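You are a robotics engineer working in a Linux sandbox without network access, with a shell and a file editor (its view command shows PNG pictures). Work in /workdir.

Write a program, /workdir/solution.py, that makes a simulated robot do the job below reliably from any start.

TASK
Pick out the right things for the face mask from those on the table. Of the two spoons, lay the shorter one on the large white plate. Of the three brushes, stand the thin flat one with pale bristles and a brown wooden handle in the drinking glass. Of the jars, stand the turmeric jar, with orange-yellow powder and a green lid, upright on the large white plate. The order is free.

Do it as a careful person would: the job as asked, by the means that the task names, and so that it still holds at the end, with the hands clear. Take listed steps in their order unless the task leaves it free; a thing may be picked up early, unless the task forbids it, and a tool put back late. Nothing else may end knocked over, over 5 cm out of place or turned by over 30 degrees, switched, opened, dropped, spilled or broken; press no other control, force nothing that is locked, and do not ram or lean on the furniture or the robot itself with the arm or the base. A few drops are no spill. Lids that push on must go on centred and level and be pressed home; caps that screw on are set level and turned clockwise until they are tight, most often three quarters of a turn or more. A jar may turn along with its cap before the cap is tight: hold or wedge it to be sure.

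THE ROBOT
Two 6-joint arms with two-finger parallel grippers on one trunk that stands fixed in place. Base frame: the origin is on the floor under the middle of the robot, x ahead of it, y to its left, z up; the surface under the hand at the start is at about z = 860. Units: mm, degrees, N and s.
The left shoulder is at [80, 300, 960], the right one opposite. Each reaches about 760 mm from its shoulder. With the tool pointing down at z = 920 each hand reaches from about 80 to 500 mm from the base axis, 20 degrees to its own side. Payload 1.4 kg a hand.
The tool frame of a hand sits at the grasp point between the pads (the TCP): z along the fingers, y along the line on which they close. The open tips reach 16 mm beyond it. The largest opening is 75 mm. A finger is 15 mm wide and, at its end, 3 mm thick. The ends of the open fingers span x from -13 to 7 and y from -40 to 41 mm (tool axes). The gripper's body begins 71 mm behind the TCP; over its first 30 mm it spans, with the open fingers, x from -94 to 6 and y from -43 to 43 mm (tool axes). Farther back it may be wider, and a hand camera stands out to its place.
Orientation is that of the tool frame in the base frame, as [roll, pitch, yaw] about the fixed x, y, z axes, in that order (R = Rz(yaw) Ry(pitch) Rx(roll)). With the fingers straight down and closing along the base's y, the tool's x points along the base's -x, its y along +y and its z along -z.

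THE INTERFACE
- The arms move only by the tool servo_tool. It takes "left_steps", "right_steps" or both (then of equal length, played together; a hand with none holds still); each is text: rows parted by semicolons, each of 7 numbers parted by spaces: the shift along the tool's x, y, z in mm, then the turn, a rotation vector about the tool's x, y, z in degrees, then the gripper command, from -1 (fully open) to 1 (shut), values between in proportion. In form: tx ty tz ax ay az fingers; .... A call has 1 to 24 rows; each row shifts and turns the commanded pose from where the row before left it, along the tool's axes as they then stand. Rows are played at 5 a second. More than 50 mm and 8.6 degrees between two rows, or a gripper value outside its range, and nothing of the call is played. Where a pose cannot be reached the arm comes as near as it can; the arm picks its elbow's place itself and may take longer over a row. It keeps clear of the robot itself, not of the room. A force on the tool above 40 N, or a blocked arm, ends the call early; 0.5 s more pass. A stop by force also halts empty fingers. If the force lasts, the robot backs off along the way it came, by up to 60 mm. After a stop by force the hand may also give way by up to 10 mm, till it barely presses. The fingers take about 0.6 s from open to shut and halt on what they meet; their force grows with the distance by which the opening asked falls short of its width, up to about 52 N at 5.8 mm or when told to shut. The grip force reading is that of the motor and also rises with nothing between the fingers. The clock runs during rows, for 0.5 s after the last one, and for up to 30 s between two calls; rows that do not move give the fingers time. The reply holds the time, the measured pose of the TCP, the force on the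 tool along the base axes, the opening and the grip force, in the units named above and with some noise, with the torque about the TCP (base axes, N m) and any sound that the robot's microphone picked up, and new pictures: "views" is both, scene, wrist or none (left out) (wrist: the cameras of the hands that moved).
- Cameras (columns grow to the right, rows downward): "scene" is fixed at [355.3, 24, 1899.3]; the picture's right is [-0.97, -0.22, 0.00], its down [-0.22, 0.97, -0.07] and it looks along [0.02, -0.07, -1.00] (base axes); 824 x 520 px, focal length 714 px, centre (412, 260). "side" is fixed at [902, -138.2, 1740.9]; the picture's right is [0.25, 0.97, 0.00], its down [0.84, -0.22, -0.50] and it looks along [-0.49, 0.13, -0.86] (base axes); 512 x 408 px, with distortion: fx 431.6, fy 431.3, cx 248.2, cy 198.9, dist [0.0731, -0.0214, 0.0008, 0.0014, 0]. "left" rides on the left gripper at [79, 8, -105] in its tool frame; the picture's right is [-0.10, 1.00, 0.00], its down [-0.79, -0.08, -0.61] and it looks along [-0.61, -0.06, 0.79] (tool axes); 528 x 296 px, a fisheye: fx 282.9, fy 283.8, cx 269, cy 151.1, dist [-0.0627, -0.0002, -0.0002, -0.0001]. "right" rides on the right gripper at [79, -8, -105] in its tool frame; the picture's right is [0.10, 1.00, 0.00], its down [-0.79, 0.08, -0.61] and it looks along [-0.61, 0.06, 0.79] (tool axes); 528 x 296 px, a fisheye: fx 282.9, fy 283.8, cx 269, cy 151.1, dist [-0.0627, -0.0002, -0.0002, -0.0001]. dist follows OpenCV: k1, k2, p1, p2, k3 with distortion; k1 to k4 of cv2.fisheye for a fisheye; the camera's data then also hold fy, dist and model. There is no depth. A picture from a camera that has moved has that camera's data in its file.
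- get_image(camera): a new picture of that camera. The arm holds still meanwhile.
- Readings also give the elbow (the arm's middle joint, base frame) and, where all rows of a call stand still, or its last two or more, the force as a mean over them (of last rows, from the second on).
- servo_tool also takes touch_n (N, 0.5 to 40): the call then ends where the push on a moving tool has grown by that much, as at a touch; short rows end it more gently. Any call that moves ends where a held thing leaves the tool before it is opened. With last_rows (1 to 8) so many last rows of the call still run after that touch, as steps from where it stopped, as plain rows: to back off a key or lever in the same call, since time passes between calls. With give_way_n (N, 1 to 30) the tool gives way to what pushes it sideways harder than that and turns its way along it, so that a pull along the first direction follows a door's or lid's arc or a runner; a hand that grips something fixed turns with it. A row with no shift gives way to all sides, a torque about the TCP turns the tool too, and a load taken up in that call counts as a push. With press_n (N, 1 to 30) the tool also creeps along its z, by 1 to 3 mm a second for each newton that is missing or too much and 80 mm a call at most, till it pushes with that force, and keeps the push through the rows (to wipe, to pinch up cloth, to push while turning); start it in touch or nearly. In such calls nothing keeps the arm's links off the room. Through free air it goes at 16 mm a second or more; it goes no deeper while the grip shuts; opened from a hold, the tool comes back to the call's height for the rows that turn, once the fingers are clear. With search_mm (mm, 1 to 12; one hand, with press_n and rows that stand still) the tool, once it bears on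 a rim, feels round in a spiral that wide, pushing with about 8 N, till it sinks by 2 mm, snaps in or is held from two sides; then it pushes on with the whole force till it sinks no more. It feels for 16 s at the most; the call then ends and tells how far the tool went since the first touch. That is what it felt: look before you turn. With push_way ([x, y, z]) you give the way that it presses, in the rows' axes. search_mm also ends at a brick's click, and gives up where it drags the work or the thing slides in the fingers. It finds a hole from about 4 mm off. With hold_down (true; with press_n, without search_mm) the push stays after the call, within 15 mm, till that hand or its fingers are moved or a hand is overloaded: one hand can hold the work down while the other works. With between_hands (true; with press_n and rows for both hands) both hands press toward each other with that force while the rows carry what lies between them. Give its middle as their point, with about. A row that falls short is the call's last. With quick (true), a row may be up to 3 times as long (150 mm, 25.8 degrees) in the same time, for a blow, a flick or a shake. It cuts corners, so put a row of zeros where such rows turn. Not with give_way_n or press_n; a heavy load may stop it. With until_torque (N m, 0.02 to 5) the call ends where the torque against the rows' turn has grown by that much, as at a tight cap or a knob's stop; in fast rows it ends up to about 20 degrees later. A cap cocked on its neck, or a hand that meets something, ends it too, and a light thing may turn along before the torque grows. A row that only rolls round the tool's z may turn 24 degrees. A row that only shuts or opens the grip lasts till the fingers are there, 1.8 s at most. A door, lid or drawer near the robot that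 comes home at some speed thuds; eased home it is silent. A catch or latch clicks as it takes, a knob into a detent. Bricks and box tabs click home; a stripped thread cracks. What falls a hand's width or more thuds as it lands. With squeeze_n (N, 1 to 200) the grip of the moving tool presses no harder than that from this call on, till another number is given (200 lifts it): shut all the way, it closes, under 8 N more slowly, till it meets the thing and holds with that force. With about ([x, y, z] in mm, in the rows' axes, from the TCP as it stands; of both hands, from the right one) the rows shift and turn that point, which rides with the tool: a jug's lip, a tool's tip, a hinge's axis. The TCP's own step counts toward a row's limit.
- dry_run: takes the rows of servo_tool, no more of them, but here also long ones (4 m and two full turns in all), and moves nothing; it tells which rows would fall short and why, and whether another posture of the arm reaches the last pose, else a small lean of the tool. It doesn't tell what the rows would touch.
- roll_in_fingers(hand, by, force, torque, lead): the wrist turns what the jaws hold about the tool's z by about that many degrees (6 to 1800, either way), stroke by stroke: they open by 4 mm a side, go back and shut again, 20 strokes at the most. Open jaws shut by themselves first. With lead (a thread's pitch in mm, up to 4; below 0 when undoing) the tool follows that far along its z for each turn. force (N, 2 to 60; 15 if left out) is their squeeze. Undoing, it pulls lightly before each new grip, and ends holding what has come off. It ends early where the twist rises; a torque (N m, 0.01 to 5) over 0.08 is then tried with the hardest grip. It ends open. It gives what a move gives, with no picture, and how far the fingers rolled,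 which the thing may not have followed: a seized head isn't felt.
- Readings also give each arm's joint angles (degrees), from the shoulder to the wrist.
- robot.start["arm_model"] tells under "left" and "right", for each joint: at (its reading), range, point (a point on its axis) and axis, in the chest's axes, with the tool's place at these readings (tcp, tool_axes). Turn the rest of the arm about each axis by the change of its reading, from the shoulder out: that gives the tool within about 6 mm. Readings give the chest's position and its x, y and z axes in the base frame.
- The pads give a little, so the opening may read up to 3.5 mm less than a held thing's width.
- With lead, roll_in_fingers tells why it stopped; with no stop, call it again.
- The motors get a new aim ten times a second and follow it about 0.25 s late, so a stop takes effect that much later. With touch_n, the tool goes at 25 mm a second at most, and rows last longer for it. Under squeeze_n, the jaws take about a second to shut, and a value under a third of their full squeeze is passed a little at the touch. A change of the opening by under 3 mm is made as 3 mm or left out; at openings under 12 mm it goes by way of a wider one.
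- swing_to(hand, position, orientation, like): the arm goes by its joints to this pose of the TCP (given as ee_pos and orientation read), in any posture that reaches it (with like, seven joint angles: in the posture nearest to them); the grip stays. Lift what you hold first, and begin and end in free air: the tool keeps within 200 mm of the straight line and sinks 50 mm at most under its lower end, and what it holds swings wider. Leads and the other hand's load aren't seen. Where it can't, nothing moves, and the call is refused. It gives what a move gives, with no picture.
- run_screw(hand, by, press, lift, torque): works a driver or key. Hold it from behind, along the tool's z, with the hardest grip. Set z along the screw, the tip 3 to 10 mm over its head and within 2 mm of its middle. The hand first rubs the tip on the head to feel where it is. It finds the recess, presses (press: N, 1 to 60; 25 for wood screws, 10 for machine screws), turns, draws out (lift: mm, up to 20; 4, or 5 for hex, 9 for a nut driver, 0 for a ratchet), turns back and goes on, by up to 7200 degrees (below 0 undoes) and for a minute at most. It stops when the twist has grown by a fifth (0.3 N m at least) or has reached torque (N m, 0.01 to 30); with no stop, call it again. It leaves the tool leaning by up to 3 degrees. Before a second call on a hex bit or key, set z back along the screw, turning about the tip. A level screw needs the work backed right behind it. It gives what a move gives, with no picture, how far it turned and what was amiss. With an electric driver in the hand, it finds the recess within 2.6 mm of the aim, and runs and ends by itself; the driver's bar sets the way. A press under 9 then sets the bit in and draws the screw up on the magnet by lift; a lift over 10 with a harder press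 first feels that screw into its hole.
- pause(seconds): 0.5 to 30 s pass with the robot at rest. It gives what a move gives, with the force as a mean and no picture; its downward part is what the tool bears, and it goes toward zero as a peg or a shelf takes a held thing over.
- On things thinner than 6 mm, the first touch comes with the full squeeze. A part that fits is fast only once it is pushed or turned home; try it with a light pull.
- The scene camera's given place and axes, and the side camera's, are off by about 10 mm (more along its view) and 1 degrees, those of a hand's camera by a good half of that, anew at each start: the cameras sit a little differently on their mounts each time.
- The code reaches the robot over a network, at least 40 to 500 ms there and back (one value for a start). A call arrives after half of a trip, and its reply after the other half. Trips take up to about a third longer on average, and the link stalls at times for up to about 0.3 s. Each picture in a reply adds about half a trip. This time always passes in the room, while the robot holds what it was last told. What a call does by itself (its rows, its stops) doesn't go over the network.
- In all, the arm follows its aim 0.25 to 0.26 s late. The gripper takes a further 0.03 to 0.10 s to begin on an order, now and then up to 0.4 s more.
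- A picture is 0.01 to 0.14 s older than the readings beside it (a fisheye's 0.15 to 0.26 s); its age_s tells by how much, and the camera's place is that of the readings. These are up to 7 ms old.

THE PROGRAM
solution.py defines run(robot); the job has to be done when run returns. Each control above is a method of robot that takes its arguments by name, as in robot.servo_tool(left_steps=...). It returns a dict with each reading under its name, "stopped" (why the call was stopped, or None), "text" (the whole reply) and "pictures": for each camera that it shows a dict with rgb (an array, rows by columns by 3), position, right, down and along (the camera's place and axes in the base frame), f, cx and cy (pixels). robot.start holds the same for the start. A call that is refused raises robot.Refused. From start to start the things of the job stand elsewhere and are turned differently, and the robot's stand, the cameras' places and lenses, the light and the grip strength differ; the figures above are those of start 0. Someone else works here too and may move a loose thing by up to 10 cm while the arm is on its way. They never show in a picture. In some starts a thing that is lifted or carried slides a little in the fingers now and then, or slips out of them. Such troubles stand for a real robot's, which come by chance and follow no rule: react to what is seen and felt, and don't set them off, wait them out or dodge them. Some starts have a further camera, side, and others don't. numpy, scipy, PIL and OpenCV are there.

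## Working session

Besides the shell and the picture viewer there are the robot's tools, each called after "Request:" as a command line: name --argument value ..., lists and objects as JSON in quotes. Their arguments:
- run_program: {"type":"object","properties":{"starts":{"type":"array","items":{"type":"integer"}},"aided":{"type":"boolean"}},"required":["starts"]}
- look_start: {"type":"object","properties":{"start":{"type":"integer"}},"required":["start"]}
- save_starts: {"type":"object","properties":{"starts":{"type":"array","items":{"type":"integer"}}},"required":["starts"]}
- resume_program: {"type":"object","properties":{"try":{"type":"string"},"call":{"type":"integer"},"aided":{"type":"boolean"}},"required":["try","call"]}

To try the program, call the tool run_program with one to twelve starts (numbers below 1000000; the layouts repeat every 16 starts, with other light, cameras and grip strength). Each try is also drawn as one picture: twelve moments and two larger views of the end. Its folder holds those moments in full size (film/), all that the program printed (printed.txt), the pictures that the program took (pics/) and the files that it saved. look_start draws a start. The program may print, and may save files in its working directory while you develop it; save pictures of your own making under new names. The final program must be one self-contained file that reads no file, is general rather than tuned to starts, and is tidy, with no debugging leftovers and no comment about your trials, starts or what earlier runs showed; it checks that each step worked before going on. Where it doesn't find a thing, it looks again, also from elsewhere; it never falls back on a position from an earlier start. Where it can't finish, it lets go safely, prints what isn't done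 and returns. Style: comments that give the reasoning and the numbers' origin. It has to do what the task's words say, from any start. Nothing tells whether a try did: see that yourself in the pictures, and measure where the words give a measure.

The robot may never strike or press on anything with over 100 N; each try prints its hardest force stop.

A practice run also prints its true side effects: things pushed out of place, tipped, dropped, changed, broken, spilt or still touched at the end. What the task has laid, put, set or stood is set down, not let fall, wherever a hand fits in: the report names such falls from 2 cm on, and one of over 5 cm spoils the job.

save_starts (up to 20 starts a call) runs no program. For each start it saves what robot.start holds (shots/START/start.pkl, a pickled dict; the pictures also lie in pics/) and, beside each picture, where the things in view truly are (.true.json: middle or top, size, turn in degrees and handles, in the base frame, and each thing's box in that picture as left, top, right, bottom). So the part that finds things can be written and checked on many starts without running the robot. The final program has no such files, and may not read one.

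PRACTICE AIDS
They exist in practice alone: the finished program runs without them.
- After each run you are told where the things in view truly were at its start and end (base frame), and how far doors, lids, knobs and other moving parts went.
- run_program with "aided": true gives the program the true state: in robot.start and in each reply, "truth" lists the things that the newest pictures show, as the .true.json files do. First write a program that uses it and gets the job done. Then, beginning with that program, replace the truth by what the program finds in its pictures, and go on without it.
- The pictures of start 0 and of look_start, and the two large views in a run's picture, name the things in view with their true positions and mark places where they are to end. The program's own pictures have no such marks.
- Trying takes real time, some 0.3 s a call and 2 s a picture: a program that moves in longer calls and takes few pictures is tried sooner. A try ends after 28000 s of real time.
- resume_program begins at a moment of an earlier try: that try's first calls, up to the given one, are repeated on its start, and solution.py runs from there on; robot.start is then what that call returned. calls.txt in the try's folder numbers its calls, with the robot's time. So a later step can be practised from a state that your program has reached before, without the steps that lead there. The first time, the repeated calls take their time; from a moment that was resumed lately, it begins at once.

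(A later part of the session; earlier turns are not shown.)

```bash
cd /workdir; cat dev/src/50_job.py
```

```text
# ---------------------------------------------------------------------------------- the job
WORDS = {"spoon": "lay the shorter spoon on the plate",
         "jar": "stand the turmeric jar on the plate",
         "brush": "stand the flat brush in the glass"}
# The spoon's handle is a thin strip held by its edges, which a hard grip flips over.
SQUEEZE = {"spoon": 12.0, "jar": 200.0, "brush": 200.0}
# Where to look for what the fixed camera doesn't show: all of the table that is in reach.
LOOK_OUTS = [(440, -300), (440, -80), (440, 80), (440, 300), (660, -200), (660, 200)]
ATTEMPTS = 8


def parking_pose(side):
    """Up and out to its own side, where the arm hides nothing of the table's middle."""
    return forward(side, np.array([48.0 * np.sign(BASE[side][1]), -8, 100, 62, 0, 0]))


def view_pose(side, point, distances, headings, posts, steep=True):
    """A pose, clear of everything, in which the point shows just above the fingertips in the
    hand's camera. Of what lies flat a steep view tells the most, as far as the reach allows."""
    sight = np.array([-0.48, 0.0, 0.88])        # 9 degrees above the camera's axis
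    distance, heading, lean, outward = grid(distances, headings, np.arange(-20, 46, 12.0),
                                            np.arange(0, 49, 12.0))
    swing = np.degrees(np.arctan2(*(point - BASE[side])[1::-1]))
    poses = (shift(point) @ turn(2, swing) @ turn(1, -outward) @ turn(2, heading - swing)
             @ turn(1, -lean) @ DOWN @ shift([-79, 0, 105] - distance[:, None] * sight))
    slant = np.degrees(np.arccos(-poses[:, 2, :3] @ sight))
    cost = (risk(slack_of(side, poses) - 5, hand_gap(poses, FULL_OPENING, posts) - 30)
            + ((slant - (25 if steep else 58)) / 70) ** 2 + (outward / 120) ** 2 + distance / 800)
    return poses[cost.argmin()]


class Job:
    def __init__(self, robot):
        self.robot = robot
        self.hands = {side: Hand(robot, side) for side in BASE}
        self.world = World(np.array(robot.start["pictures"]["scene"]["position"], float))
        # The fixed camera is off by up to 35 mm at the table. Each thing that a hand comes to
        # tells by how much: `as_seen` has its place by that camera alone.
        self.offsets, self.doubted, self.as_seen = [], np.zeros(3), {}
        self.attempts = dict.fromkeys(GOAL, 0)

    # ------------------------------------------------------------------------------ looking
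    def scene_map(self):
        camera = Camera(self.robot.get_image(camera="scene")["pictures"]["scene"])
        camera.pose = shift(self.world.offset) @ camera.pose
        for hand in self.hands.values():
            if not (hand.load and hand.load[0] == "brush"):
                camera.hide(hand.pose, hand_balls(hand.opening) + [0, 0, 0, 18])
        return Map(camera, (200, -620), (900, 620), 1.5)

    def survey(self):
        """Map the table anew, with the hands parked. What the fixed camera doesn't show in two
        pictures is looked for with the hands' cameras."""
        world = self.world
        world.set_offset(self.trusted_offset())
        last = world.things
        for _ in range(2):
            view, world.things = self.scene_map(), {}
            missing = [name for name in world.SURE if not world.note(view, name, last.get(name))]
            if not missing:
                break
        self.as_seen = {name: T[:3, 3] - world.offset for name, T in world.things.items()}
        world.note_the_rest(view)
        missing = [name for name in missing if self.attempts.get(name, 0) < ATTEMPTS]
        if missing:
            self.look_around(missing, last)
            world.note_the_rest(view)

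    def look_around(self, missing, last):
        world = self.world
        for x, y in [last[name][:2, 3] for name in missing if name in last] + LOOK_OUTS:
            hand = self.hands["left" if y > 0 else "right"]
            hand.asked = FULL_OPENING
            try:
                # What is missing may be as high as a jar, and anywhere.
                hand.travel(view_pose(hand.side, np.array([x, y, TABLE]), [300.0, 350.0, 400.0],
                                      np.arange(-120, 121, 30.0), np.array([[x, y, 0, 400, 960.0]])),
                            world, wanted=80)
                view = Map(hand.look(), (max(x - 220, 240), y - 220), (x + 220, y + 220), 1.5)
                missing = [name for name in missing if not world.note(view, name, last.get(name))]
            except Setback:
                pass
            self.park(hand)
            if not missing:
                break

    def locate(self, hand, name, within, level=None):
        """Put a thing's place right by the hand's camera, given that it is `within` so many mm
        of where it is thought to be. `level` is the table's height by the readings, if known."""
        camera, expected = hand.look(), self.world.things[name]
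        if name == "jar":
            T, quality = find_jar(camera, expected, within, close=within < 50)
        else:
            T, quality = find_flat(Map(camera, expected[:2, 3] - 200, expected[:2, 3] + 200, 1.0,
                                       level or expected[2, 3], close=True), name, expected, within)
        dev(self, "locate", hand, name, T, quality)  # DEV
        if quality < 0.28 or norm((T - expected)[:2, 3]) > within + 10:
            raise Setback(f"the {name} is not where it was")
        if name != "jar" and (name == "spoon" or level is None):
            # In a slanting view, an error in the hand's height looks like one of distance. So
            # along the line of sight, the fit counts by the square of the view's steepness.
            ray = unit(T[:3, 3] - camera.pose[:3, 3]) * [1, 1, 0]
            T = shift(-ray * (ray @ (T - expected)[:3, 3]) * (0.4 if within > 50 else 1)) @ T
        self.world.things[name] = T
        if name != "jar" and T[:3, 0] @ expected[:3, 0] < np.cos(np.radians(15)):
            raise Setback(f"the {name} points another way than it seemed")
        return T

    def calibrate(self, name, final):
        """Take the fixed camera's error from a thing whose place a hand has just put right.
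        Much more than expected may also mean that the thing was moved since the survey, so
        that is believed only when it comes out twice."""
        if name not in self.as_seen or (self.offsets and not final):
            return
        T = self.world.things[name]
        new = (T[:3, 3] - self.as_seen[name]) * [1, 1, 0]
        if final:
            dev(self, "offset", None, name, None, new.round())  # DEV
            if min(norm(new - self.trusted_offset()), 2 * norm(new - self.doubted)) > 30:
                self.doubted = new
                raise Setback(f"the {name} may have been moved")
            self.offsets.append(new)
        self.world.set_offset(self.trusted_offset() if final else new)
        self.world.things[name] = T

    def trusted_offset(self):
        return np.mean(self.offsets[-3:], 0) if self.offsets else np.zeros(3)

    def goal_has_moved(self, view, name):
        """Whether the plate or the glass, partly behind the hand, now shows somewhere else."""
        goal = GOAL[name]
        T, quality = (find_plate if goal == "plate" else find_glass)(view)
        away = norm((T - self.world.things[goal])[:2, 3])
        dev(self, "goal", None, goal, T, quality)  # DEV
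        if quality < 0.42 or not 15 < away < 140:
            return False
        for rider in ("spoon", "jar"):
            if goal == "plate" and rider != name and self.world.on_plate(rider):
                self.world.things[rider] = T @ inv(self.world.things[goal]) @ self.world.things[rider]
        self.world.things[goal] = T
        return True

    # ------------------------------------------------------------------------------- moving
    def rise(self, hand, height):
        """Lift the fingertips straight up; far out, the tool has to lean outward for that."""
        outward = np.cross(unit((hand.pose[:3, 3] - BASE[hand.side]) * [1, 1, 0]), UP)
        tip = carry(hand.pose, FINGERTIP)
        poses = np.array([shift(tip + height * UP) @ twist(lean * outward) @ shift(-tip) @ hand.pose
                          for lean in range(0, 31, 5)])
        hand.line(poses[np.minimum(slack_of(hand.side, poses), 8).argmax()])

    def park(self, hand):
        for _ in range(3):
            try:
                return hand.travel(parking_pose(hand.side), self.world)
            except Setback:
                try:
                    self.rise(hand, 50)
                except Setback:
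                    pass

    def approach(self, hand, plan):
        """Go in by two looks, one from above everything and one from close by."""
        name, world = plan.name, self.world
        T, hand.asked = world.things[name], FULL_OPENING
        upright = name == "jar" and T[2, 2] > 0.7
        hand.travel(view_pose(hand.side, carry(T, [0, 0, 45 * (name == "jar")]), [220.0, 250.0, 290.0],
                              [yaw_of(T @ plan.grasp @ turn(2, 90)) - 90], world.posts(),
                              steep=not upright), world)
        # The thing may be further off than usual if the fixed camera is, hence the wider search.
        T = self.locate(hand, name, 55 + 20 * min(self.attempts[name], 3))
        self.calibrate(name, final=False)
        if pick_risk(hand.side, name, (T @ plan.grasp)[None], world.posts(but=name))[0] > plan.cost + 0.6:
            raise Setback(f"the {name} has to be taken another way")
        hand.asked = OPEN_TO[name]
        hand.travel(near_pose(name, T @ plan.grasp), world, wanted=20)
        for _ in range(3):
            hand.move(near_pose(name, T @ plan.grasp), tolerance=4)
            before, T = T, self.locate(hand, name, 40)
            if norm((T - before)[:2, 3]) < 10:
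                break

    def close_in(self, hand, plan, back):
        """Bring the open fingers round the thing, `back` mm toward its handle's end from the
        plan, and check that in the picture. Gives the grasp as it then is."""
        name, wanted = plan.name, shift(-back, 0, 0) @ plan.grasp
        T = self.world.things[name]
        for attempt in range(3):
            if name == "jar":
                hand.move(T @ wanted, step=10)
                T = self.locate(hand, name, 30)
            else:
                if attempt:
                    hand.move(shift(0, 0, 14) @ hand.pose, tolerance=6)
                    hand.move(shift(0, 0, 14) @ T @ wanted, tolerance=4)
                if not hand.touch_down(T @ wanted, 20, 24):
                    raise Setback("the fingers have not met the table")
                T = self.locate(hand, name, 40, level=carry(hand.pose, FINGERTIP)[2])
            off = carry(inv(T) @ hand.pose, FINGERTIP) - carry(wanted, FINGERTIP)
            dev(self, "off", hand, name, T, off)  # DEV
            # Closing, the fingers push the thing to their middle and turn it their way. Along
            # the brush, the edge of a finger is only 4 mm from the ferrule.
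            if name == "jar" and norm(off) < 8 + 3 * attempt:
                return shift(off - wanted[:3, 1] * (wanted[:3, 1] @ off)) @ wanted
            if name != "jar" and abs(off[1]) < 8 and (
                    -6 < off[0] < 4 if plan.places_of is brush_places else abs(off[0]) < 12):
                return shift(off[0], 0, 0) @ wanted
        raise Setback(f"the fingers do not come to the {name}")

    def pick(self, hand, plan):
        """Take the thing; gives the places that it may be taken to."""
        name = plan.name
        self.approach(hand, plan)
        for back in (0.0, 6.0, 10.0):
            grasp = self.close_in(hand, plan, back)
            if not back:
                self.calibrate(name, final=True)
            places = plan.places_of(self.world)
            hand.squeeze = SQUEEZE[name]
            hand.grip(0, 7)
            dev(self, "grip", hand, name, None, hand.opening)  # DEV
            # On the wood the grip reads 5 to 6; with a finger on the ferrule it reads 8 to 10,
            # and the brush swings in it when it is stood up.
            if name != "brush" or places.eye is None or not 7.3 < hand.opening < 24 or back == 10:
                break
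            hand.grip(OPEN_TO[name])
            hand.move(shift(0, 0, 14) @ hand.pose, tolerance=6)
        if not hand.holds(name) or (name == "jar" and hand.opening < 2 * JAR_RADIUS - 6):
            hand.grip(OPEN_TO[name])
            raise Setback(f"the fingers have missed the {name}")
        hand.load, hand.gripped_at = (name, grasp), hand.opening
        return places

    def lift(self, hand, level):
        """Raise what the hand holds to the height at which it is carried."""
        thing = hand.pose @ inv(hand.load[1])
        rise = level + HOVER[2, 3] - TABLE - gap_to_table(thing, BALLS[hand.load[0]])
        if rise > 8:
            hand.move(shift(HOVER[0, 3], 0, rise) @ hand.pose, tolerance=6, step=12)

    def aim_tip(self, hand, view, above):
        """Bring the brush's tip over the middle of the glass, as the fixed camera sees both.
        Gives the shift that this took. If the tip doesn't show, the readings have to do."""
        total, grasp = np.zeros(3), hand.load[1]
        for _ in range(3):
            error, quality = find_held_tip(view, hand.pose @ inv(grasp))
            dev(self, "tip", hand, "brush", error, quality)  # DEV
            if quality < 0.3:
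                break
            total = -error
            if norm((hand.pose - above @ grasp)[:2, 3] + error[:2]) < 10:
                break
            hand.move(shift(total) @ above @ grasp, tolerance=4)
            view = self.scene_map()
        return shift(total)

    def place(self, hand, places_of, places):
        """Carry the load to the best of the places, and set it down there by touch."""
        (name, grasp), world = hand.load, self.world
        for _ in range(3):
            i = best_place(hand.side, name, grasp, places, world.posts(but=name),
                           limit=2 * LAST_RESORT)[1]
            if i is None:
                raise Setback(f"no place for the {name} is in reach")
            rest, above = places.rest[i], places.above[i]
            hand.travel(above @ grasp, world)
            hand.move(above @ grasp, tolerance=6)
            view = self.scene_map()
            if not self.goal_has_moved(view, name):
                break
            places = places_of(world)
        if places.eye is not None:
            rest = self.aim_tip(hand, view, above) @ rest
        # With the tool near level, the hand is up to 20 mm lower than it reads. A brush deep in
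        # the glass may slide in the fingers rather than stall them, and is let go anyway.
        touched = hand.touch_down(rest @ grasp, *((26, 14) if places.eye is not None else (16, 28)))
        dev(self, "down", hand, name, rest, touched)  # DEV
        if not touched and places.eye is None:
            raise Setback(f"the {name} has not touched down")
        self.let_go(hand)
        world.things[name] = rest

    def let_go(self, hand):
        """Open a little, and draw the fingers off, up and back."""
        name, hand.load = hand.load[0], None
        hand.ease(1.0)
        hand.grip(min(max(HELD_AT[name], hand.opening) + 22, FULL_OPENING), 5)
        hand.line(shift(0, 0, 12) @ hand.aim, step=10)
        hand.line(shift(0, 0, 12) @ hand.aim @ shift(0, 0, -65), step=14)

    def transfer(self, plan):
        """One carry. If it can't be finished, the thing is put back where it was."""
        hand, name = self.hands[plan.side], plan.name
        places_of, places = plan.places_of, self.pick(hand, plan)
        origin = self.world.things[name]
        for attempt in range(4):
            try:
                self.lift(hand, origin[2, 3] if name != "jar" or origin[2, 2] > 0.7 else TABLE)
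                return self.place(hand, places_of, places)
            except Slid:
                dev(self, "slid", hand, name, None, 0)  # DEV
                # By the lid it is held badly: where it can stand, it is set down and taken anew.
                foot = shift(*(hand.pose @ inv(hand.load[1]))[:2, 3], TABLE)
                if min(gap_to_posts(foot[None], BALLS[name], self.world.posts(but=name))[0],
                       self.world.table_under(foot[:3, 3]) - JAR_RADIUS) > 2:
                    raise
            except Setback as trouble:
                if isinstance(trouble, Dropped) or not hand.load or attempt == 3:
                    raise
                dev(self, "trouble", hand, name, None, trouble)  # DEV
                if attempt:
                    places = Places(origin[None], (HOVER @ origin)[None], np.zeros(1))
                    places_of = lambda world: places
        raise Setback(f"the {name} keeps sliding")

    def recover(self, hand):
        """After a setback: set down what is still held, and get the fingers clear."""
        try:
            if hand.load and hand.holds(hand.load[0]) and hand.grip_force > 3:
                height = gap_to_table(hand.pose @ inv(hand.load[1]), BALLS[hand.load[0]])
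                hand.touch_down(shift(0, 0, -height) @ hand.pose, height, 25)
                self.let_go(hand)
            else:
                hand.load = None
                if hand.opening > 2:
                    hand.grip(min(hand.opening + 15, FULL_OPENING))
                hand.line(shift(0, 0, 30) @ hand.pose @ shift(0, 0, -45), step=14)
        except Setback:
            pass
        hand.load = None

    def next_plan(self, todo):
        """A plan for the first thing that has one. The spoon comes before the jar, which would
        stand in its way on the plate."""
        for name in todo:
            if all(needed in self.world.things for needed in (name, "plate", GOAL[name])):
                plan = choose_plan(self.world, name)
                if plan:
                    return plan
        for name in todo:
            self.attempts[name] += ATTEMPTS // 2
        return None

    def do(self):
        for hand in self.hands.values():
            try:
                self.rise(hand, 120)
            except Setback:
                pass
            self.park(hand)
        # Each round begins with a new look at the table, which checks all that was done so far.
        while True:
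            self.survey()
            dev(self, "survey", None, None, None, 0)  # DEV
            todo = [name for name in GOAL
                    if not self.world.done(name) and self.attempts[name] < ATTEMPTS]
            if not todo:
                break
            plan = self.next_plan(todo)
            dev(self, "plan", None, plan and plan.name, None, plan)  # DEV
            if plan is None:
                continue
            name = plan.name
            hand = self.hands[plan.side]
            try:
                self.transfer(plan)
            except Setback as trouble:
                dev(self, "setback", hand, name, None, trouble)  # DEV
                self.recover(hand)
            self.attempts[name] += 1
            self.park(hand)
        for name in GOAL:
            if not self.world.done(name):
                print("Not done:", WORDS[name])


def run(robot):
    Job(robot).do()
```

```bash
cd /workdir; cat dev/src/00_head.py dev/src/10_arm.py dev/src/25_world.py
```

```text
"""Lay the teaspoon and stand the turmeric jar on the plate; stand the mask brush in the glass.

The fixed camera maps the table. A planner picks, for each thing, the hand and the grasp with
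which both ends of the carry are in reach. The hand's own camera then guides the grasp, since
the arm's readings are off by some degrees, and things are set down by touch.
Units are mm, degrees and N. A pose is a 4 x 4 matrix in the base frame.
"""
import cv2
import numpy as np
from scipy.ndimage import binary_fill_holes
from scipy.spatial.transform import Rotation

# ------------------------------------------------------------------------------ the things
TABLE = 860.0
# Sizes as measured on the things. A thing's origin is on the table under its middle; the x
# axis of the spoon and the brush runs from the handle to the head.
PLATE_RADIUS, PLATE_RIM, PLATE_FLAT, PLATE_FLOOR = 111.5, 22.0, 97.0, 6.0
GLASS_RADIUS, GLASS_RIM, GLASS_FLOOR = 38.8, 92.0, 12.0
JAR_RADIUS, JAR_TOP, LID_RADIUS, LID_HEIGHT = 31.0, 96.0, 26.5, 13.0
BRUSH_TIP = np.array([-80.5, 0.0, 4.0])
SPOON_OUTLINE = np.array([[-70.0, 0, 0], [68, 0, 0], [50, 13, 0], [50, -13, 0]])
GOAL = {"spoon": "plate", "jar": "plate", "brush": "glass"}
UP = np.array([0.0, 0.0, 1.0])


class Setback(Exception):
    """A step did not work. The job is taken up again from a new look at the table."""


# -------------------------------------------------------------------------------- geometry
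def turn(axis, degrees):
    """Poses that turn about the x (0), y (1) or z (2) axis, one for each angle given."""
    a = np.radians(degrees)
    i, j = (axis + 1) % 3, (axis + 2) % 3
    T = np.zeros(np.shape(a) + (4, 4)) + np.eye(4)
    T[..., i, i] = T[..., j, j] = np.cos(a)
    T[..., j, i], T[..., i, j] = np.sin(a), -np.sin(a)
    return T


def shift(x, y=None, z=None):
    """Poses that only shift, from vectors or from their three parts."""
    v = np.asarray(x, float) if y is None else np.stack(np.broadcast_arrays(x, y, z), -1)
    T = np.zeros(v.shape[:-1] + (4, 4)) + np.eye(4)
    T[..., :3, 3] = v
    return T


def twist(degrees):
    """The pose that turns by a rotation vector."""
    T = np.eye(4)
    T[:3, :3] = Rotation.from_rotvec(degrees, degrees=True).as_matrix()
    return T


def rotation_of(T):
    return Rotation.from_matrix(T[..., :3, :3]).as_rotvec(degrees=True)


def yaw_of(T):
    return np.degrees(np.arctan2(T[..., 1, 0], T[..., 0, 0]))


def carry(T, points):
    """Points given in the frames T, in the frame that T is given in."""
    return np.asarray(points, float) @ np.swapaxes(T[..., :3, :3], -1, -2) + (
        T[..., None, :3, 3] if np.ndim(points) > 1 else T[..., :3, 3])


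def norm(v):
    return np.linalg.norm(v, axis=-1)


def unit(v):
    return v / (norm(v)[..., None] + 1e-9)


def grid(*axes):
    """Every combination of the values given, as one flat array for each axis."""
    return [a.ravel() for a in np.meshgrid(*axes, indexing="ij")]


inv = np.linalg.inv

# --------------------------------------------------------------------------- arm kinematics
# Link lengths and joint ranges are those of robot.start["arm_model"]. Joints here: swing,
# shoulder, elbow, wrist pitch, wrist yaw (0 when straight) and roll, alike for both arms.
BASE = {"left": np.array([60.0, 300.0, 960.0]), "right": np.array([60.0, -300.0, 960.0])}
SHOULDER_AHEAD, UPPER_ARM, FOREARM, ELBOW_CRANK, WRIST_LINK = 20.0, 264.0, 252.3, 13.75, 74.0
WRIST_TO_TCP = np.array([44.0, 0.0, 166.3])
JOINT_LOW = np.array([-148.0, -88.0, 2.0, -88.0, -88.0, -118.0])
JOINT_HIGH = np.array([148.0, 118.0, 175.0, 88.0, 88.0, 118.0])
DOWN = np.diag([-1.0, 1.0, -1.0, 1.0])      # fingers down, the camera on the -x side
FINGERTIP = np.array([1.0, 0.0, 16.0])
FULL_OPENING = 75.0


def forward(side, q):
    """Tool poses for joint angles."""
    swing, shoulder, elbow, pitch, yaw, roll = np.moveaxis(q, -1, 0)
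    return (shift(BASE[side]) @ turn(2, swing) @ shift(SHOULDER_AHEAD, 0, 0)
            @ turn(1, shoulder) @ shift(0, 0, UPPER_ARM)
            @ turn(1, elbow - ELBOW_CRANK) @ shift(0, 0, FOREARM)
            @ turn(1, pitch + ELBOW_CRANK) @ shift(0, 0, WRIST_LINK)
            @ turn(0, -yaw) @ turn(2, roll) @ shift(WRIST_TO_TCP))


def inverse(side, T):
    """Elbow-up joint angles for tool poses, and the slack: about how many mm each pose may
    move before it is out of reach. A degree to a joint's end counts as 3 mm, and the last
    5 mm of the stretch, where the elbow turns ever faster, are not used."""
    wrist = carry(T, -WRIST_TO_TCP) - BASE[side]
    swing = np.arctan2(wrist[..., 1], wrist[..., 0])
    cos, sin = np.cos(swing)[..., None], np.sin(swing)[..., None]
    # How far each tool axis points outward in the arm's plane, and across that plane.
    outward = cos * T[..., 0, :3] + sin * T[..., 1, :3]
    across = cos * T[..., 1, :3] - sin * T[..., 0, :3]
    yaw = np.arcsin(np.clip(across[..., 2], -1, 1))
    pitch = np.arctan2(outward[..., 2], T[..., 2, 2]) % (2 * np.pi)
    roll = np.arctan2(across[..., 0], across[..., 1])
    out = norm(wrist[..., :2]) - SHOULDER_AHEAD - WRIST_LINK * np.sin(pitch)
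    up = wrist[..., 2] - WRIST_LINK * np.cos(pitch)
    span = np.hypot(out, up)
    bend = np.arccos(np.clip((span ** 2 - UPPER_ARM ** 2 - FOREARM ** 2)
                             / (2 * UPPER_ARM * FOREARM), -1, 1))
    shoulder = np.arctan2(out, up) - np.arctan2(FOREARM * np.sin(bend),
                                                UPPER_ARM + FOREARM * np.cos(bend))
    elbow = bend + np.radians(ELBOW_CRANK)
    q = np.degrees(np.stack([swing, shoulder, elbow, pitch - shoulder - elbow, yaw, roll], -1))
    to_ends = np.minimum(q - JOINT_LOW, JOINT_HIGH - q).min(-1)
    return q, np.minimum(UPPER_ARM + FOREARM - 5 - span, 3 * to_ends)


def slack_of(side, T):
    return inverse(side, T)[1]


# -------------------------------------------------------------------------------- clearance
def hand_balls(opening):
    """Balls (x, y, z, radius in tool axes) that cover the hand, taken from pictures of it.
    The first four cover the ends of the fingers."""
    finger = [(0, 2, 10, 6), (-4, 4, -5, 10), (-8, 6, -22, 15), (-14, 9, -42, 20),
              (-10, 12, -62, 19), (-45, 12, -64, 18), (-78, 12, -74, 17)]
    balls = [(x, s * (opening / 2 + y), z, r) for x, y, z, r in finger for s in (1, -1)]
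    balls += [(x, y, -88, 20) for x in (-10, -44, -78) for y in (-27, 27)]       # the body
    balls += [(-44, 0, -125, 34), (-44, 0, -165, 36), (-44, 0, -205, 55)]        # the wrist
    balls += [(15, 0, -125, 12), (45, 0, -122, 12), (88, 0, -117, 23)]           # the camera
    return np.array(balls, float)


def _ring(radius, z, size):
    return [(radius * np.cos(a), radius * np.sin(a), z, size) for a in np.arange(8) * np.pi / 4]


BALLS = {
    "jar": np.array(_ring(22, 10, 10) + [(0, 0, 32, 32), (0, 0, 64, 32)]),
    "spoon": np.array([(x, 0, 6, 6) for x in range(-64, 25, 15)] + [(63, 0, 7, 7)]
                      + [(x, y, 7, 7) for x in (37, 52) for y in (-8, 8)], float),
    "brush": np.array([(x, 0, 5, 5) for x in range(-76, 40, 14)]
                      + [(x, y, 5, 5) for x in (48, 62, 76) for y in (-6, 6)], float),
}


def posts_of(name, T):
    """A thing as upright obstacles: x, y, ring radius (0 when solid), half thickness, top."""
    x, y, z = T[:3, 3]
    if name == "plate":
        return np.array([[x, y, (PLATE_RADIUS + PLATE_FLAT) / 2,
                          (PLATE_RADIUS - PLATE_FLAT) / 2, z + PLATE_RIM]])
    if name == "glass":
        return np.array([[x, y, GLASS_RADIUS, 2.0, z + GLASS_RIM]])
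    if name == "jar" and T[2, 2] > 0.7:
        return np.array([[x, y, 0.0, JAR_RADIUS, z + JAR_TOP]])
    if name == "brush" and T[2, 0] > 0.6:       # standing, it may topple to any side
        return np.array([[*carry(T, BRUSH_TIP + [40, 0, 0])[:2], 0.0, 55.0, TABLE + 150]])
    centres, radii = carry(T, BALLS[name][:, :3]), BALLS[name][:, 3]
    return np.column_stack([centres[:, :2], 0 * radii, radii, centres[:, 2] + radii])


def gap_to_posts(T, balls, posts):
    """The least distance between the balls, placed at each of the poses T, and the posts."""
    centres = carry(T, balls[:, :3]).astype(np.float32)
    least = np.full(centres.shape[:-1], 200, np.float32)
    low, high = centres.reshape(-1, 3).min(0) - 100, centres.reshape(-1, 3).max(0) + 100
    for x, y, ring, half, top in posts.astype(np.float32):
        size = ring + half
        if low[0] - size < x < high[0] + size and low[1] - size < y < high[1] + size:
            beside = np.abs(np.hypot(centres[..., 0] - x, centres[..., 1] - y) - ring) - half
            above = centres[..., 2] - top
            least = np.minimum(least, np.where((beside > 0) & (above > 0),
                                               np.hypot(beside, above), np.maximum(beside, above)))
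    return (least - balls[:, 3]).min(-1)


def gap_to_table(T, balls):
    return (carry(T, balls[:, :3])[..., 2] - balls[:, 3]).min(-1) - TABLE


def hand_gap(T, opening, posts):
    """Room round the hand. The fingers are meant to come down to the table; the rest is not,
    and it also stays off the robot's own shelf, which ends at x = 170, below the shoulders."""
    balls = hand_balls(opening)
    centres = carry(T, balls[:, :3])
    shelf = (np.maximum(centres[..., 0] - 170, centres[..., 2] - 960) - balls[:, 3]).min(-1)
    return np.minimum(np.minimum(gap_to_posts(T, balls, posts), shelf),
                      gap_to_table(T, balls[8:]))

class World:
    """What stands where, in the frame of the arms' readings."""

    # The least score of a fit that is believed. True ones mostly score 0.8 and more, the other
    # spoon, brushes and jars under 0.4.
    SURE = {"plate": 0.45, "glass": 0.5, "jar": 0.45, "spoon": 0.58, "brush": 0.55}

    def __init__(self, eye):
        self.eye = eye                  # the fixed camera's place
        self.offset = np.zeros(3)       # what is added to the places that it sees
        self.things = {}
        self.clutter = np.zeros((0, 5))
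        self.edge = shift(300, 0, TABLE)

    def note(self, view, name, last):
        """Look for a thing in a map; tells whether it is there. Where it `last` was, a poorer
        fit will do, as it may be partly hidden."""
        if name in ("plate", "glass"):
            fits = [(find_plate if name == "plate" else find_glass)(view)]
        elif name == "jar":
            fits = [find_jar(view.camera)]
        else:
            fits = [find_flat(view, name)]
            if last is not None:
                T, quality = find_flat(view, name, last, 35)
                fits.append((T, quality + 0.2))
        if name == "brush" and "glass" in self.things:
            # Standing, it also passes for a brush that lies through the glass, which can't be.
            glass = self.things["glass"]
            fits = [(T, quality - 0.5 * (gap_to_posts(T, BALLS[name], posts_of("glass", glass)) < 0))
                    for T, quality in fits if T is not None]
            T, quality = find_standing_brush(view, glass)
            fits.append((T, quality + 0.2))
        T, quality = max(fits, key=lambda fit: fit[1])
        print("   note", name, [round(float(q), 2) for _, q in fits], None if T is None else T[:3, 3].round())  # DEV
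        if quality < self.SURE[name]:
            return False
        self.things[name] = T
        if name in BALLS and abs(T[2, 2]) > 0.99:
            T[2, 3] = TABLE + (PLATE_FLOOR if self.on_plate(name) else 0)
        return True

    def note_the_rest(self, view):
        """The table's edge, and all other things on it."""
        edge = find_edge(view)
        if edge is None:        # the table reaches at least as near as what is on it
            edge = shift(min([450.0] + [(p[:, 0] - p[:, 2] - p[:, 3]).min() for p in (
                posts_of(name, T) for name, T in self.things.items())]), 0, TABLE)
        self.edge = edge
        known = []
        for x, y, ring, half, top in self.posts(clutter=False):
            # 14 mm more all round take in the blur and the dark edge of its shadow.
            radius = ring + half + 14
            known.append(view.pixels(np.vstack([circle(radius, TABLE), circle(radius, top)]) + [x, y, 0]))
        free = (fill(view.valid.shape, known) == 0) & (self.table_under(view.points) > 12)
        jar = self.things.get("jar", np.eye(4))     # its shadow is as long as it is high
        self.clutter = find_clutter(view, free, norm(view.points - jar[:3, 3]) < JAR_TOP + 10)

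    def set_offset(self, offset):
        """Move everything, when the fixed camera turns out to be off."""
        by, self.offset = offset - self.offset, offset
        self.things = {name: shift(by) @ T for name, T in self.things.items()}
        self.clutter[:, :2] += by[:2]
        self.edge = shift(by) @ self.edge

    def posts(self, but=None, clutter=True):
        return np.concatenate([self.clutter[:None if clutter else 0]] + [
            posts_of(name, T) for name, T in self.things.items() if name != but])

    def table_under(self, points):
        """How far points are behind the table's front edge."""
        return carry(inv(self.edge), points)[..., 0]

    def off_plate_centre(self, points):
        return norm(points[..., :2] - self.things["plate"][:2, 3])

    def room(self, points):
        """How far points are from the table's edge and from the plate."""
        return np.minimum(self.table_under(points), self.off_plate_centre(points) - PLATE_RADIUS)

    def on_plate(self, name):
        return (name in self.things and "plate" in self.things
                and self.off_plate_centre(self.things[name][:3, 3]) < PLATE_FLAT)

    def done(self, name):
        """Whether the thing is as the task wants it, with 3 mm for the picture's error."""
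        if name not in self.things or GOAL[name] not in self.things:
            return False
        T = self.things[name]
        if name == "brush":
            return T[2, 0] > 0.6
        if name == "jar":
            return T[2, 2] > 0.7 and self.off_plate_centre(T[:3, 3]) < PLATE_FLAT - JAR_RADIUS + 8
        return self.off_plate_centre(carry(T, SPOON_OUTLINE)).max() < PLATE_RADIUS + 3
```

```bash
cd /workdir; cat dev/src/30_plan.py dev/src/40_hand.py
```

```text
# --------------------------------------------------------------------------------- planning
# Where the fingers take each flat thing, along its x: the spoon on the handle by its centre of
# mass, the brush at the head end of the wood, which is above the rim once it is in the glass.
GRIP_AT = {"spoon": 3.0, "brush": 10.0}
OTHER_GRIPS = {"spoon": [-50.0, -24.0], "brush": [-60.0, -40.0, -15.0, 36.0]}
OPEN_TO = {"spoon": 38.0, "brush": 32.0, "jar": FULL_OPENING}
HELD_AT = {"spoon": 6.0, "brush": 9.0, "jar": 2 * JAR_RADIUS}
# A thing is lifted, and brought in, so high that it clears the plate's rim (16 mm over its
# floor) if the arm sags by a centimetre, and a little nearer the robot, which eases the reach.
HOVER = shift(-12, 0, 34)
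# The highest risk that is taken where nothing better is to be had: a margin 7 mm short, which
# at worst makes a finger brush a neighbour, or the hand stop a little before its aim.
LAST_RESORT = 2.5


def risk(*margins):
    """What thin margins (mm) cost: 1 at none, a third of it for each 9 mm more, and much
    more where one is used up. A plan is sound below 1."""
    return sum(np.exp(-np.clip(m, -40, 200) / 8) for m in margins)


def grasps_of(name, anywhere=False):
    """Tool poses in the thing's frame, with a small cost for the less sure ones. The tool
    leans in the plane between the fingers, which is what lets it reach the plate and the
    glass. A flat thing far out may also be taken with a slight cant, or, if it is only to be
    brought nearer, anywhere along its handle."""
    if name == "jar":
        # At 48 mm the pads lie on the straight wall, above the centre of mass; holding
        # higher gives the camera room to lean further.
        height, yaw, lean = grid([48.0, 56.0], np.arange(0, 360, 10.0), np.arange(10, 64, 4.0))
        return (shift(0, 0, height) @ turn(2, yaw) @ turn(1, -lean) @ DOWN,
                0.004 * (height - 48) + 0.02 * ((lean - 38) / 20) ** 2)
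    at, yaw, lean, cant = grid(OTHER_GRIPS[name] * anywhere + [GRIP_AT[name]], [0.0, 180.0],
                               np.arange(-15, 56 if anywhere else 46, 5.0),
                               [-16.0, -8.0, 0.0, 8.0, 16.0] if anywhere else [0.0])
    # Leaning, the pads meet the handle 5 mm above the table, a little behind their tips.
    return (shift(at, 0, 0) @ turn(2, yaw) @ shift(5 * np.tan(np.radians(lean)), 0, 0)
            @ turn(0, cant) @ turn(1, -lean) @ DOWN @ shift(-FINGERTIP),
            0.06 * (lean / 35) ** 2 + 0.3 * (cant / 16) ** 2 + 0.002 * np.abs(GRIP_AT[name] - at))


def near_pose(name, T):
    """Where the hand takes its close look before it goes in to the grasp T."""
    return T @ shift(0, 0, -55) if name == "jar" else shift(-12, 0, 40) @ T


def pick_risk(side, name, T, posts):
    """The risk of the grasps T: reach and room on the way in, at the thing and lifted."""
    near, lifted = near_pose(name, T), HOVER @ T
    slack = np.minimum.reduce([slack_of(side, P) for P in (T, near, lifted)])
    total = risk(slack)
    if name == "jar":       # where it lies on its side, no finger may go under it
        total += risk(gap_to_table(T, hand_balls(FULL_OPENING)[:8]) + 5)
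    ok = slack > -10
    if ok.any():
        total[ok] += risk(np.minimum.reduce(
            [hand_gap(P[ok], OPEN_TO[name], posts) for P in (T, (T + near) / 2, near)]))
    return total


def gap_to_spoon(points, spoon):
    """How far points on the plate are from spoons at the given poses."""
    local = carry(inv(spoon), points)
    handle = np.hypot(local[..., 0] - np.clip(local[..., 0], -65, 30), local[..., 1]) - 5
    return np.minimum(handle, np.hypot(local[..., 0] - np.clip(local[..., 0], 38, 55),
                                       local[..., 1]) - 15)


class Places:
    """Poses to set a thing down in, the poses from which it is lowered to them, their cost."""

    def __init__(self, rest, above, cost, eye=None):
        self.eye = eye          # the place of a camera that is to see the brush's tip
        keep = cost < 1
        self.rest, self.above, self.cost = rest[keep], above[keep], cost[keep]


def spots_on_plate(world, step):
    x, y = grid(*[np.arange(-64, 65, step)] * 2)
    inside = np.hypot(x, y) < 65
    return world.things["plate"][:3, 3] + np.column_stack([x, y, 0 * x + PLATE_FLOOR])[inside]


def jar_places(world):
    spots = spots_on_plate(world, 8.0)
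    cost = risk(PLATE_FLAT - JAR_RADIUS + 4 - norm((spots - world.things["plate"][:3, 3])[:, :2]))
    if world.on_plate("spoon"):
        cost += risk(gap_to_spoon(spots, world.things["spoon"]) - JAR_RADIUS)
    i, yaw = grid(np.arange(len(spots)), np.arange(0, 360, 10.0))
    rest = shift(spots[i]) @ turn(2, yaw)
    return Places(rest, HOVER @ rest, cost[i])


def jar_spot_risks(world):
    """Spots on the plate, and for each the least risk of standing the jar there, by reach."""
    places = jar_places(world)
    grasps, costs = grasps_of("jar")
    same_yaw = np.abs(grasps[:, 1, 1] - 1) < 1e-6
    least = np.min([risk(slack_of(side, places.above @ G)) + cost
                    + risk(gap_to_table(G + shift(0, 0, TABLE) - np.eye(4), hand_balls(62)[8:]))
                    for side in BASE for G, cost in
                    zip(grasps[same_yaw][8::3], costs[same_yaw][8::3])], 0) + places.cost
    spots, which = np.unique(places.rest[:, :3, 3], axis=0, return_inverse=True)
    risks = np.full(len(spots), np.inf)
    np.minimum.at(risks, which.ravel(), least)
    return spots, risks


def spoon_places(world):
    spots = spots_on_plate(world, 10.0)
    i, yaw = grid(np.arange(len(spots)), np.arange(0, 360, 12.0))
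    flat = shift(spots[i]) @ turn(2, yaw)
    outline = carry(flat, SPOON_OUTLINE)
    # An end that comes to lie on the rim's slope is still on the plate, hence the 10 mm.
    cost = risk(PLATE_FLAT + 10 - norm(outline[..., :2] - world.things["plate"][:2, 3]).max(-1))
    if world.on_plate("jar"):
        cost += risk(gap_to_spoon(world.things["jar"][None, :3, 3], flat)[:, 0] - JAR_RADIUS)
    else:       # leave the jar a spot that can be reached
        spots, risks = jar_spot_risks(world)
        cost += np.minimum((risk(gap_to_spoon(spots, flat) - JAR_RADIUS) + risks).min(-1), 0.8)
    # Rolled a little about its handle, the spoon settles by a few mm when let go.
    i, roll = grid(np.flatnonzero(cost < 0.8), np.arange(-45, 46, 15.0))
    rest = flat[i] @ shift(0, 0, 7 + np.abs(roll) / 10) @ turn(0, roll) @ shift(0, 0, -7)
    return Places(rest, HOVER @ rest, cost[i] + 0.12 * (roll / 45) ** 2)


def brush_places(world):
    """Handle down. The tip goes in through the middle of the rim, and ends as far to one side
    as the shaft then is to the other, so that both keep off the wall."""
    heading, lean, spin = grid(np.arange(0, 360, 15.0), np.arange(6, 31, 4.0),
                               np.arange(0, 360, 12.0))
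    run = (GLASS_RIM - GLASS_FLOOR) * np.tan(np.radians(lean))
    glass = shift(world.things["glass"][:3, 3]) @ turn(2, heading)
    stood = turn(1, lean - 90) @ turn(0, spin) @ shift(-BRUSH_TIP)
    # It is to topple away from the fingers or sideways, not into the hand: cost by spin.
    return Places(glass @ shift(-run / 2, 0, GLASS_FLOOR) @ stood,
                  glass @ shift(0, 0, GLASS_RIM + 22) @ stood,
                  0.5 * risk(31 - run / 2) + 0.03 * (1 - np.cos(np.radians(spin)))
                  + 0.02 * ((lean - 20) / 10) ** 2, world.eye)


def tip_in_view(brush, grasp, eye):
    """By how much the line of sight to the brush's tip clears the hand that holds it."""
    balls = hand_balls(HELD_AT["brush"])
    tip = carry(inv(grasp), BRUSH_TIP)
    ray = unit(carry(inv(brush @ grasp), eye) - tip)
    return (norm(np.cross(balls[:, :3] - tip, ray[:, None])) - balls[:, 3]).min(-1)


GOAL_PLACES = {"spoon": spoon_places, "jar": jar_places, "brush": brush_places}


def best_place(side, name, grasp, places, posts, limit=LAST_RESORT):
    """The least risky of the places for a thing held with this grasp: (risk, index)."""
    if not len(places.cost):
        return np.inf, None
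    total = places.cost + risk(slack_of(side, places.above @ grasp))
    if places.eye is not None:
        total[total < limit] += 0.3 * ramp(
            tip_in_view(places.above[total < limit], grasp, places.eye), 12, -4)
    best = (np.inf, None)
    # Room only adds to the risk, so it is looked at from the most promising place on.
    for batch in np.array_split(np.argsort(total), 1 + len(total) // 150):
        if total[batch[0]] >= min(best[0], limit):
            break
        rest, above = places.rest[batch] @ grasp, places.above[batch] @ grasp
        opening = min(HELD_AT[name] + 22, FULL_OPENING)
        whole = total[batch] + risk(slack_of(side, rest), np.minimum(
            hand_gap(rest, opening, posts), hand_gap(above, opening, posts)) + 4)
        if whole.min() < min(best[0], limit):
            best = (whole.min(), batch[whole.argmin()])
    return best


class Plan:
    """Which hand takes a thing how (grasp: the tool in the thing's frame), and where to."""

    def __init__(self, cost, name, side, grasp, places_of):
        self.cost, self.name, self.side, self.grasp = cost, name, side, grasp
        self.places_of = places_of


def direct_plan(world, name):
    """The best single carry that takes the thing to its goal, or None."""
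    T, posts, places = world.things[name], world.posts(but=name), GOAL_PLACES[name](world)
    grasps, costs = grasps_of(name)
    best = None
    for side in BASE:
        picks, placed = costs + pick_risk(side, name, T @ grasps, posts), {}
        for i in np.argsort(picks):
            limit = best.cost if best else LAST_RESORT
            if picks[i] >= limit:
                break
            # The jar is round: grasps that differ only in heading have the same places.
            key = tuple(grasps[i, 2].round(3)) if name == "jar" else i
            if key not in placed:
                placed[key] = best_place(side, name, grasps[i], places, posts, limit)[0]
            if picks[i] + placed[key] < limit:
                best = Plan(picks[i] + placed[key], name, side, grasps[i], GOAL_PLACES[name])
    return best


def staging_places(world, name):
    """Free places on the table from which one more carry takes the thing to its goal."""
    posts, goals = world.posts(but=name), GOAL_PLACES[name](world)
    x, y, yaw = grid(np.arange(330, 620, 25.0), np.arange(-480, 481, 30.0),
                     np.arange(0, 360, 360.0 if name == "jar" else 15.0))
    rest = shift(x, y, TABLE) @ turn(2, yaw)
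    free = world.room(carry(rest, BALLS[name][:, :3])).min(-1)
    rest, free = rest[free > 25], free[free > 25]
    if not len(rest):
        return Places(rest, rest, free)
    # The brush may roll a little, and a short carry is a safe one.
    cost = (risk(free - 15, gap_to_posts(rest, BALLS[name], posts) - 10)
            + norm((rest - world.things[name])[:, :2, 3]) / 4000)
    rest, cost = rest[cost < 0.5], cost[cost < 0.5]
    onward = np.full(len(rest), np.inf)
    for side in BASE:
        placed = {}
        for i, (grasp, grasp_cost) in enumerate(zip(*grasps_of(name))):
            key = tuple(grasp[2].round(3)) if name == "jar" else i
            if key not in placed:
                placed[key] = grasp_cost + best_place(side, name, grasp, goals, posts, 1.0)[0]
            if placed[key] < 1 and len(rest):
                onward = np.minimum(onward, placed[key] + pick_risk(side, name, rest @ grasp, posts))
    return Places(rest, HOVER @ rest, cost + onward)


def staged_plan(world, name):
    """The best carry to a place on the table that suits the hand better, or None. The wrist
    rolls only 118 degrees each way, so a brush that points the wrong way is turned first."""
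    T, posts, places = world.things[name], world.posts(but=name), staging_places(world, name)
    grasps, costs = grasps_of(name, anywhere=True)
    best = None
    for side in BASE:
        picks = costs + pick_risk(side, name, T @ grasps, posts)
        for i in np.argsort(picks)[:12]:
            limit = best.cost if best else LAST_RESORT
            if picks[i] < limit:
                cost = picks[i] + best_place(side, name, grasps[i], places, posts, limit)[0]
                if cost < limit:
                    best = Plan(cost, name, side, grasps[i], lambda w: staging_places(w, name))
    return best


def choose_plan(world, name):
    """A second grasp has risks of its own, so it has to be better by a fair amount."""
    plan = direct_plan(world, name)
    if plan is None or plan.cost > 0.45:
        staged = staged_plan(world, name)
        if staged and (plan is None or staged.cost + 0.3 < plan.cost):
            return staged
    return plan


def find_route(side, start, end, opening, world, posts, load=None, wanted=35.0):
    """Joint angles, from pose to pose, of a way that keeps the hand and its load (name, grasp)
    clear: straight in the joints, or through one or two points beside or above that line. A
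    load is kept low and over the table, so that a slip does no harm."""
    ends = inverse(side, np.array([start, end]))[0]
    line = forward(side, ends[0] + np.array([0.2, 0.5, 0.8])[:, None] * (ends[1] - ends[0]))
    out, up, both = grid(np.arange(-150, 91, 30.0), [0.0, 20, 45, 75, 110, 150], [0, 1])
    radial = unit((line[:, :3, 3] - BASE[side]) * [1, 1, 0])
    vias, slack = inverse(side, shift(out[:, None, None] * radial + up[:, None, None] * UP) @ line)
    # One point in the middle, or two near the ends.
    vias = np.where(both[:, None, None], vias[:, [0, 2]], vias[:, [1, 1]])
    ok = np.where(both, slack[:, [0, 2]].min(-1), slack[:, 1]) > 0
    straight = ends[0] + np.array([1 / 3, 2 / 3])[:, None] * (ends[1] - ends[0])
    knots = np.array([[ends[0], *via, ends[1]] for via in [straight, *vias[ok]]])
    share = np.linspace(0, 1, 13)[1:, None]
    ways = np.concatenate([knots[:, :1]] + [
        knots[:, k, None] + share * (knots[:, k + 1, None] - knots[:, k, None])
        for k in range(3)], 1)
    T = forward(side, ways)
    gap = np.minimum(hand_gap(T, opening, posts), gap_to_table(T, hand_balls(opening)) + 10)
    steps = norm(np.diff(T[..., :3, 3], axis=1))
    cost = steps.sum(-1) / 2500
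    if load:
        thing, balls = T @ inv(load[1]), BALLS[load[0]]
        height = gap_to_table(thing, balls)
        gap = np.minimum.reduce([gap, gap_to_posts(thing, balls, posts) + 8, height + 10])
        cost += (height[:, 1:] * steps).sum(-1) / (steps.sum(-1) + 1) / 400
        cost += 0.3 * risk(world.table_under(thing[..., :3, 3])).max(-1)
    # The ends are given; only what is tighter than they are tells against a way.
    travelled = np.concatenate([0 * steps[:, :1], np.cumsum(steps, -1)], -1)
    fair = np.minimum.reduce([gap[:, :1] + 0.15 * travelled, np.full_like(gap, wanted),
                              gap[:, -1:] + 0.15 * (travelled[:, -1:] - travelled)])
    cost += np.expm1(np.maximum(fair - gap, 0).max(-1) / 12) / 4
    best = cost.argmin()
    if gap[best].min() < min(0, gap[best, 0], gap[best, -1]) - 2:
        raise Setback("no clear way for the arm")
    return knots[best]

# ------------------------------------------------------------------------------- the hands
class Dropped(Setback):
    """What the hand held has left the fingers."""


class Slid(Setback):
    """The jar has slid down in the fingers, which now hold it by the lid."""


class Hand:
    """One arm. `aim` is the commanded pose, `pose` the one that the motors read."""

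    def __init__(self, robot, side):
        self.robot, self.side = robot, side
        self.read(robot.start)
        self.aim = self.pose.copy()
        self.asked = self.opening
        self.squeeze = 200.0
        self.load = None        # (name, grasp) of what it holds
        self.gripped_at = 0.0   # the opening when it took hold
        camera = Camera(robot.start["pictures"][side])
        self.camera_to_tool = inv(camera.pose) @ self.pose
        self.looks = [(camera, self.pose, self.opening)]

    def read(self, reply):
        self.pose = shift(reply[self.side + "_ee_pos"])
        self.pose[:3, :3] = Rotation.from_euler(
            "xyz", reply[self.side + "_orientation"], degrees=True).as_matrix()
        self.opening = reply[self.side + "_opening"]
        self.grip_force = reply[self.side + "_gripper_force"]

    def look(self):
        """A picture from the hand's camera, with its place put right and the fingers hidden."""
        picture = self.robot.get_image(camera=self.side)["pictures"][self.side]
        camera = Camera(picture)
        tool = camera.pose @ self.camera_to_tool
        self.looks = self.looks[-4:] + [(Camera(picture), tool, self.opening)]
        camera.pose = shift(tool[:3, :3] @ fit_mount(self.looks)) @ camera.pose
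        fingers = camera.silhouette([carry(tool, body) for body in finger_bodies(self.opening)])
        camera.shown *= 1 - cv2.dilate(fingers, disc(4))
        return camera

    def play(self, poses):
        """Command the poses one after the other, a row each."""
        poses = list(poses)
        while poses:
            rows, before, lead = [], self.aim, (self.aim - self.pose)[:3, 3]
            grip = np.clip(1 - 2 * self.asked / FULL_OPENING, -1, 1)
            while poses and len(rows) < 24:
                step = inv(self.aim) @ poses[0]
                move, rotation = step[:3, 3], rotation_of(step)
                parts = max(1.0, norm(move) / 45, norm(rotation) / 8)   # a row's limits
                if parts == 1:
                    poses.pop(0)
                row = np.round([*move / parts, *rotation / parts, grip], 3)
                rows.append(" ".join(f"{v:.3f}" for v in row))
                self.aim = self.aim @ shift(row[:3]) @ twist(row[3:6])
            try:
                reply = self.robot.servo_tool(**{self.side + "_steps": "; ".join(rows)},
                                              squeeze_n=self.squeeze)
            except self.robot.Refused as refusal:
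                self.aim = before
                raise Setback(f"a move was refused: {refusal}")
            self.read(reply)
            # A stop puts the command on the reading, and a row that falls short moves it too.
            if reply["stopped"]:
                self.aim = self.pose.copy()
                raise (Dropped if "left the tool" in reply["stopped"] else Setback)(reply["stopped"])
            if any("out of reach" in key for key in reply):
                self.aim = shift(lead) @ self.pose
        if self.load:
            self.check_load()

    def check_load(self):
        name, grasp = self.load
        if self.grip_force < 3:         # the grip has gone slack: keep still till it is back
            self.read(self.robot.pause(seconds=1.5))
        if not self.holds(name):
            raise Dropped(f"the {name} has slipped out")
        # The lid is 9 mm narrower than the jar.
        if name == "jar" and self.opening < min(self.gripped_at - 4, 2 * LID_RADIUS + 3):
            self.gripped_at = self.opening
            self.load = (name, shift(0, 0, LID_MIDDLE[2] + 2 - grasp[2, 3]) @ grasp)
            raise Slid("the jar has slid down in the fingers")

    def holds(self, name):
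        """Anything from the thing's thinnest part, less the pads' give, to its widest."""
        low, high = {"spoon": (0.7, 33.0), "brush": (1.5, 24.0), "jar": (42.0, 67.0)}[name]
        return low < self.opening < high

    def within_reach(self, T):
        for _ in range(20):
            if slack_of(self.side, T) > -3:
                break
            T = shift(2 * unit((BASE[self.side] - T[:3, 3]) * [1, 1, 0])) @ T
        return T

    def along(self, poses, step):
        """Play a finely divided way at up to `step` mm and 7 degrees a row, easing in and out
        so that the soft joints do not swing."""
        moves = inv(poses[:-1]) @ poses[1:]
        length = np.concatenate([[0], np.cumsum(np.maximum(
            norm(moves[:, :3, 3]) / step, norm(rotation_of(moves)) / 7))])
        speed = np.arange(1, 4 + int(length[-1]))
        speed = np.minimum(np.minimum(speed, speed[::-1]), 2.5)
        chosen = np.searchsorted(length, np.cumsum(speed) / speed.sum() * length[-1] - 1e-6)
        self.play(poses[chosen])

    def line(self, T, step=20.0):
        """Command a straight move."""
        T, share = self.within_reach(T), np.linspace(0, 1, 200)[:, None]
        poses = shift(self.aim[:3, 3] + share * (T - self.aim)[:3, 3])
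        poses[:, :3, :3] = self.aim[:3, :3] @ Rotation.from_rotvec(
            share * rotation_of(inv(self.aim) @ T), degrees=True).as_matrix()
        self.along(poses, step)

    def move(self, T, tolerance=2.5, step=20.0):
        """Bring the reading to T, through free air. The soft joints come to rest some mm off
        their aim, so the aim is led by what is still missing: upward, where a load pulls it
        down, by more than in other directions, where a lag may mean a touch."""
        T = self.within_reach(T)
        for attempt in range(4):
            missing = (T - self.pose)[:3, 3]
            if norm(missing) < tolerance and (attempt or norm(rotation_of(inv(T) @ self.pose)) < 3):
                break
            # After a long move friction lags the other way, so the old lead counts by half.
            lead = (self.aim - self.pose)[:3, 3] * (0.5 if norm(missing) > 15 else 1)
            self.line(shift(np.clip(lead, [-15, -15, -10], [15, 15, 28])) @ T, step)

    def route(self, T, world, wanted=35.0):
        """Aims along a way to T that is clear of the things on the table."""
        posts = world.posts(but=self.load[0] if self.load else None)
        lead = shift(0, 0, np.clip((self.aim - self.pose)[2, 3], 0, 12))
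        knots = find_route(self.side, self.within_reach(self.pose), self.within_reach(T),
                           max(self.opening, self.asked), world, posts, self.load, wanted)
        share = np.linspace(0, 1, 200)[:, None]
        poses = lead @ forward(self.side, np.concatenate(
            [a + share * (b - a) for a, b in zip(knots, knots[1:])]))
        # The way starts at the reading: fade the aim's lead over into it.
        fade = np.clip(1 - np.arange(len(poses)) / 100, 0, 1)[:, None]
        poses[:, :3, 3] += fade * (self.aim - poses[0])[:3, 3]
        poses[:, :3, :3] = poses[:, :3, :3] @ Rotation.from_rotvec(
            fade * rotation_of(inv(poses[0]) @ self.aim), degrees=True).as_matrix()
        return poses

    def travel(self, T, world, wanted=35.0):
        """The jar goes in short stages, so that a slip is noticed before it is dragged over."""
        poses = self.route(T, world, wanted)
        if self.load and self.load[0] == "jar":
            stage = np.cumsum(norm(np.diff(poses[:, :3, 3], axis=0))) // 45
            cuts = [0, *np.flatnonzero(np.diff(stage)) + 1, len(poses) - 1]
            for first, last in zip(cuts, cuts[1:]):
                self.along(poses[first:last + 1], 20.0)
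        else:
            self.along(poses, 24.0 if self.load else 36.0)

    def grip(self, opening, rows=4):
        self.asked = opening
        self.play([self.aim] * rows)

    def touch_down(self, T, early, late):
        """Go down toward T until the reading stalls, which is looked for from `early` mm above
        T to `late` mm below it. The force reading is mostly friction, but the arm yields about
        2 mm a newton, so a stall of 7 mm is both plain to see and gentle. Tells whether it
        met something."""
        if self.pose[2, 3] > T[2, 3] + early + 4:
            lead = np.clip((self.aim - self.pose)[:3, 3], [-6, -6, 0], [6, 6, 20]) / 2
            self.line(shift(lead + early * UP) @ T, step=10)
        heights = [self.pose[2, 3]]
        while heights[-1] > T[2, 3] - late and len(heights) < (early + late) / 3.5 + 9:
            drift = np.clip((T - self.pose)[:3, 3] * [0.6, 0.6, 0], -2.5, 2.5)
            step = shift(self.aim[:3, 3] + drift - 3.5 * UP - T[:3, 3]) @ T
            self.play([self.within_reach(step)] * 2)
            heights.append(self.pose[2, 3])
            # While the aim is not yet well below the reading, it only takes up friction.
            if (len(heights) > 3 and heights[-3] - heights[-1] < 1.8
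                    and self.aim[2, 3] < heights[-1] - 9):
                return True
        return False

    def ease(self, height=0.0):
        """Take the push off what the tool touches, so that the soft joints don't spring."""
        self.line(shift(0, 0, height) @ self.pose)
```

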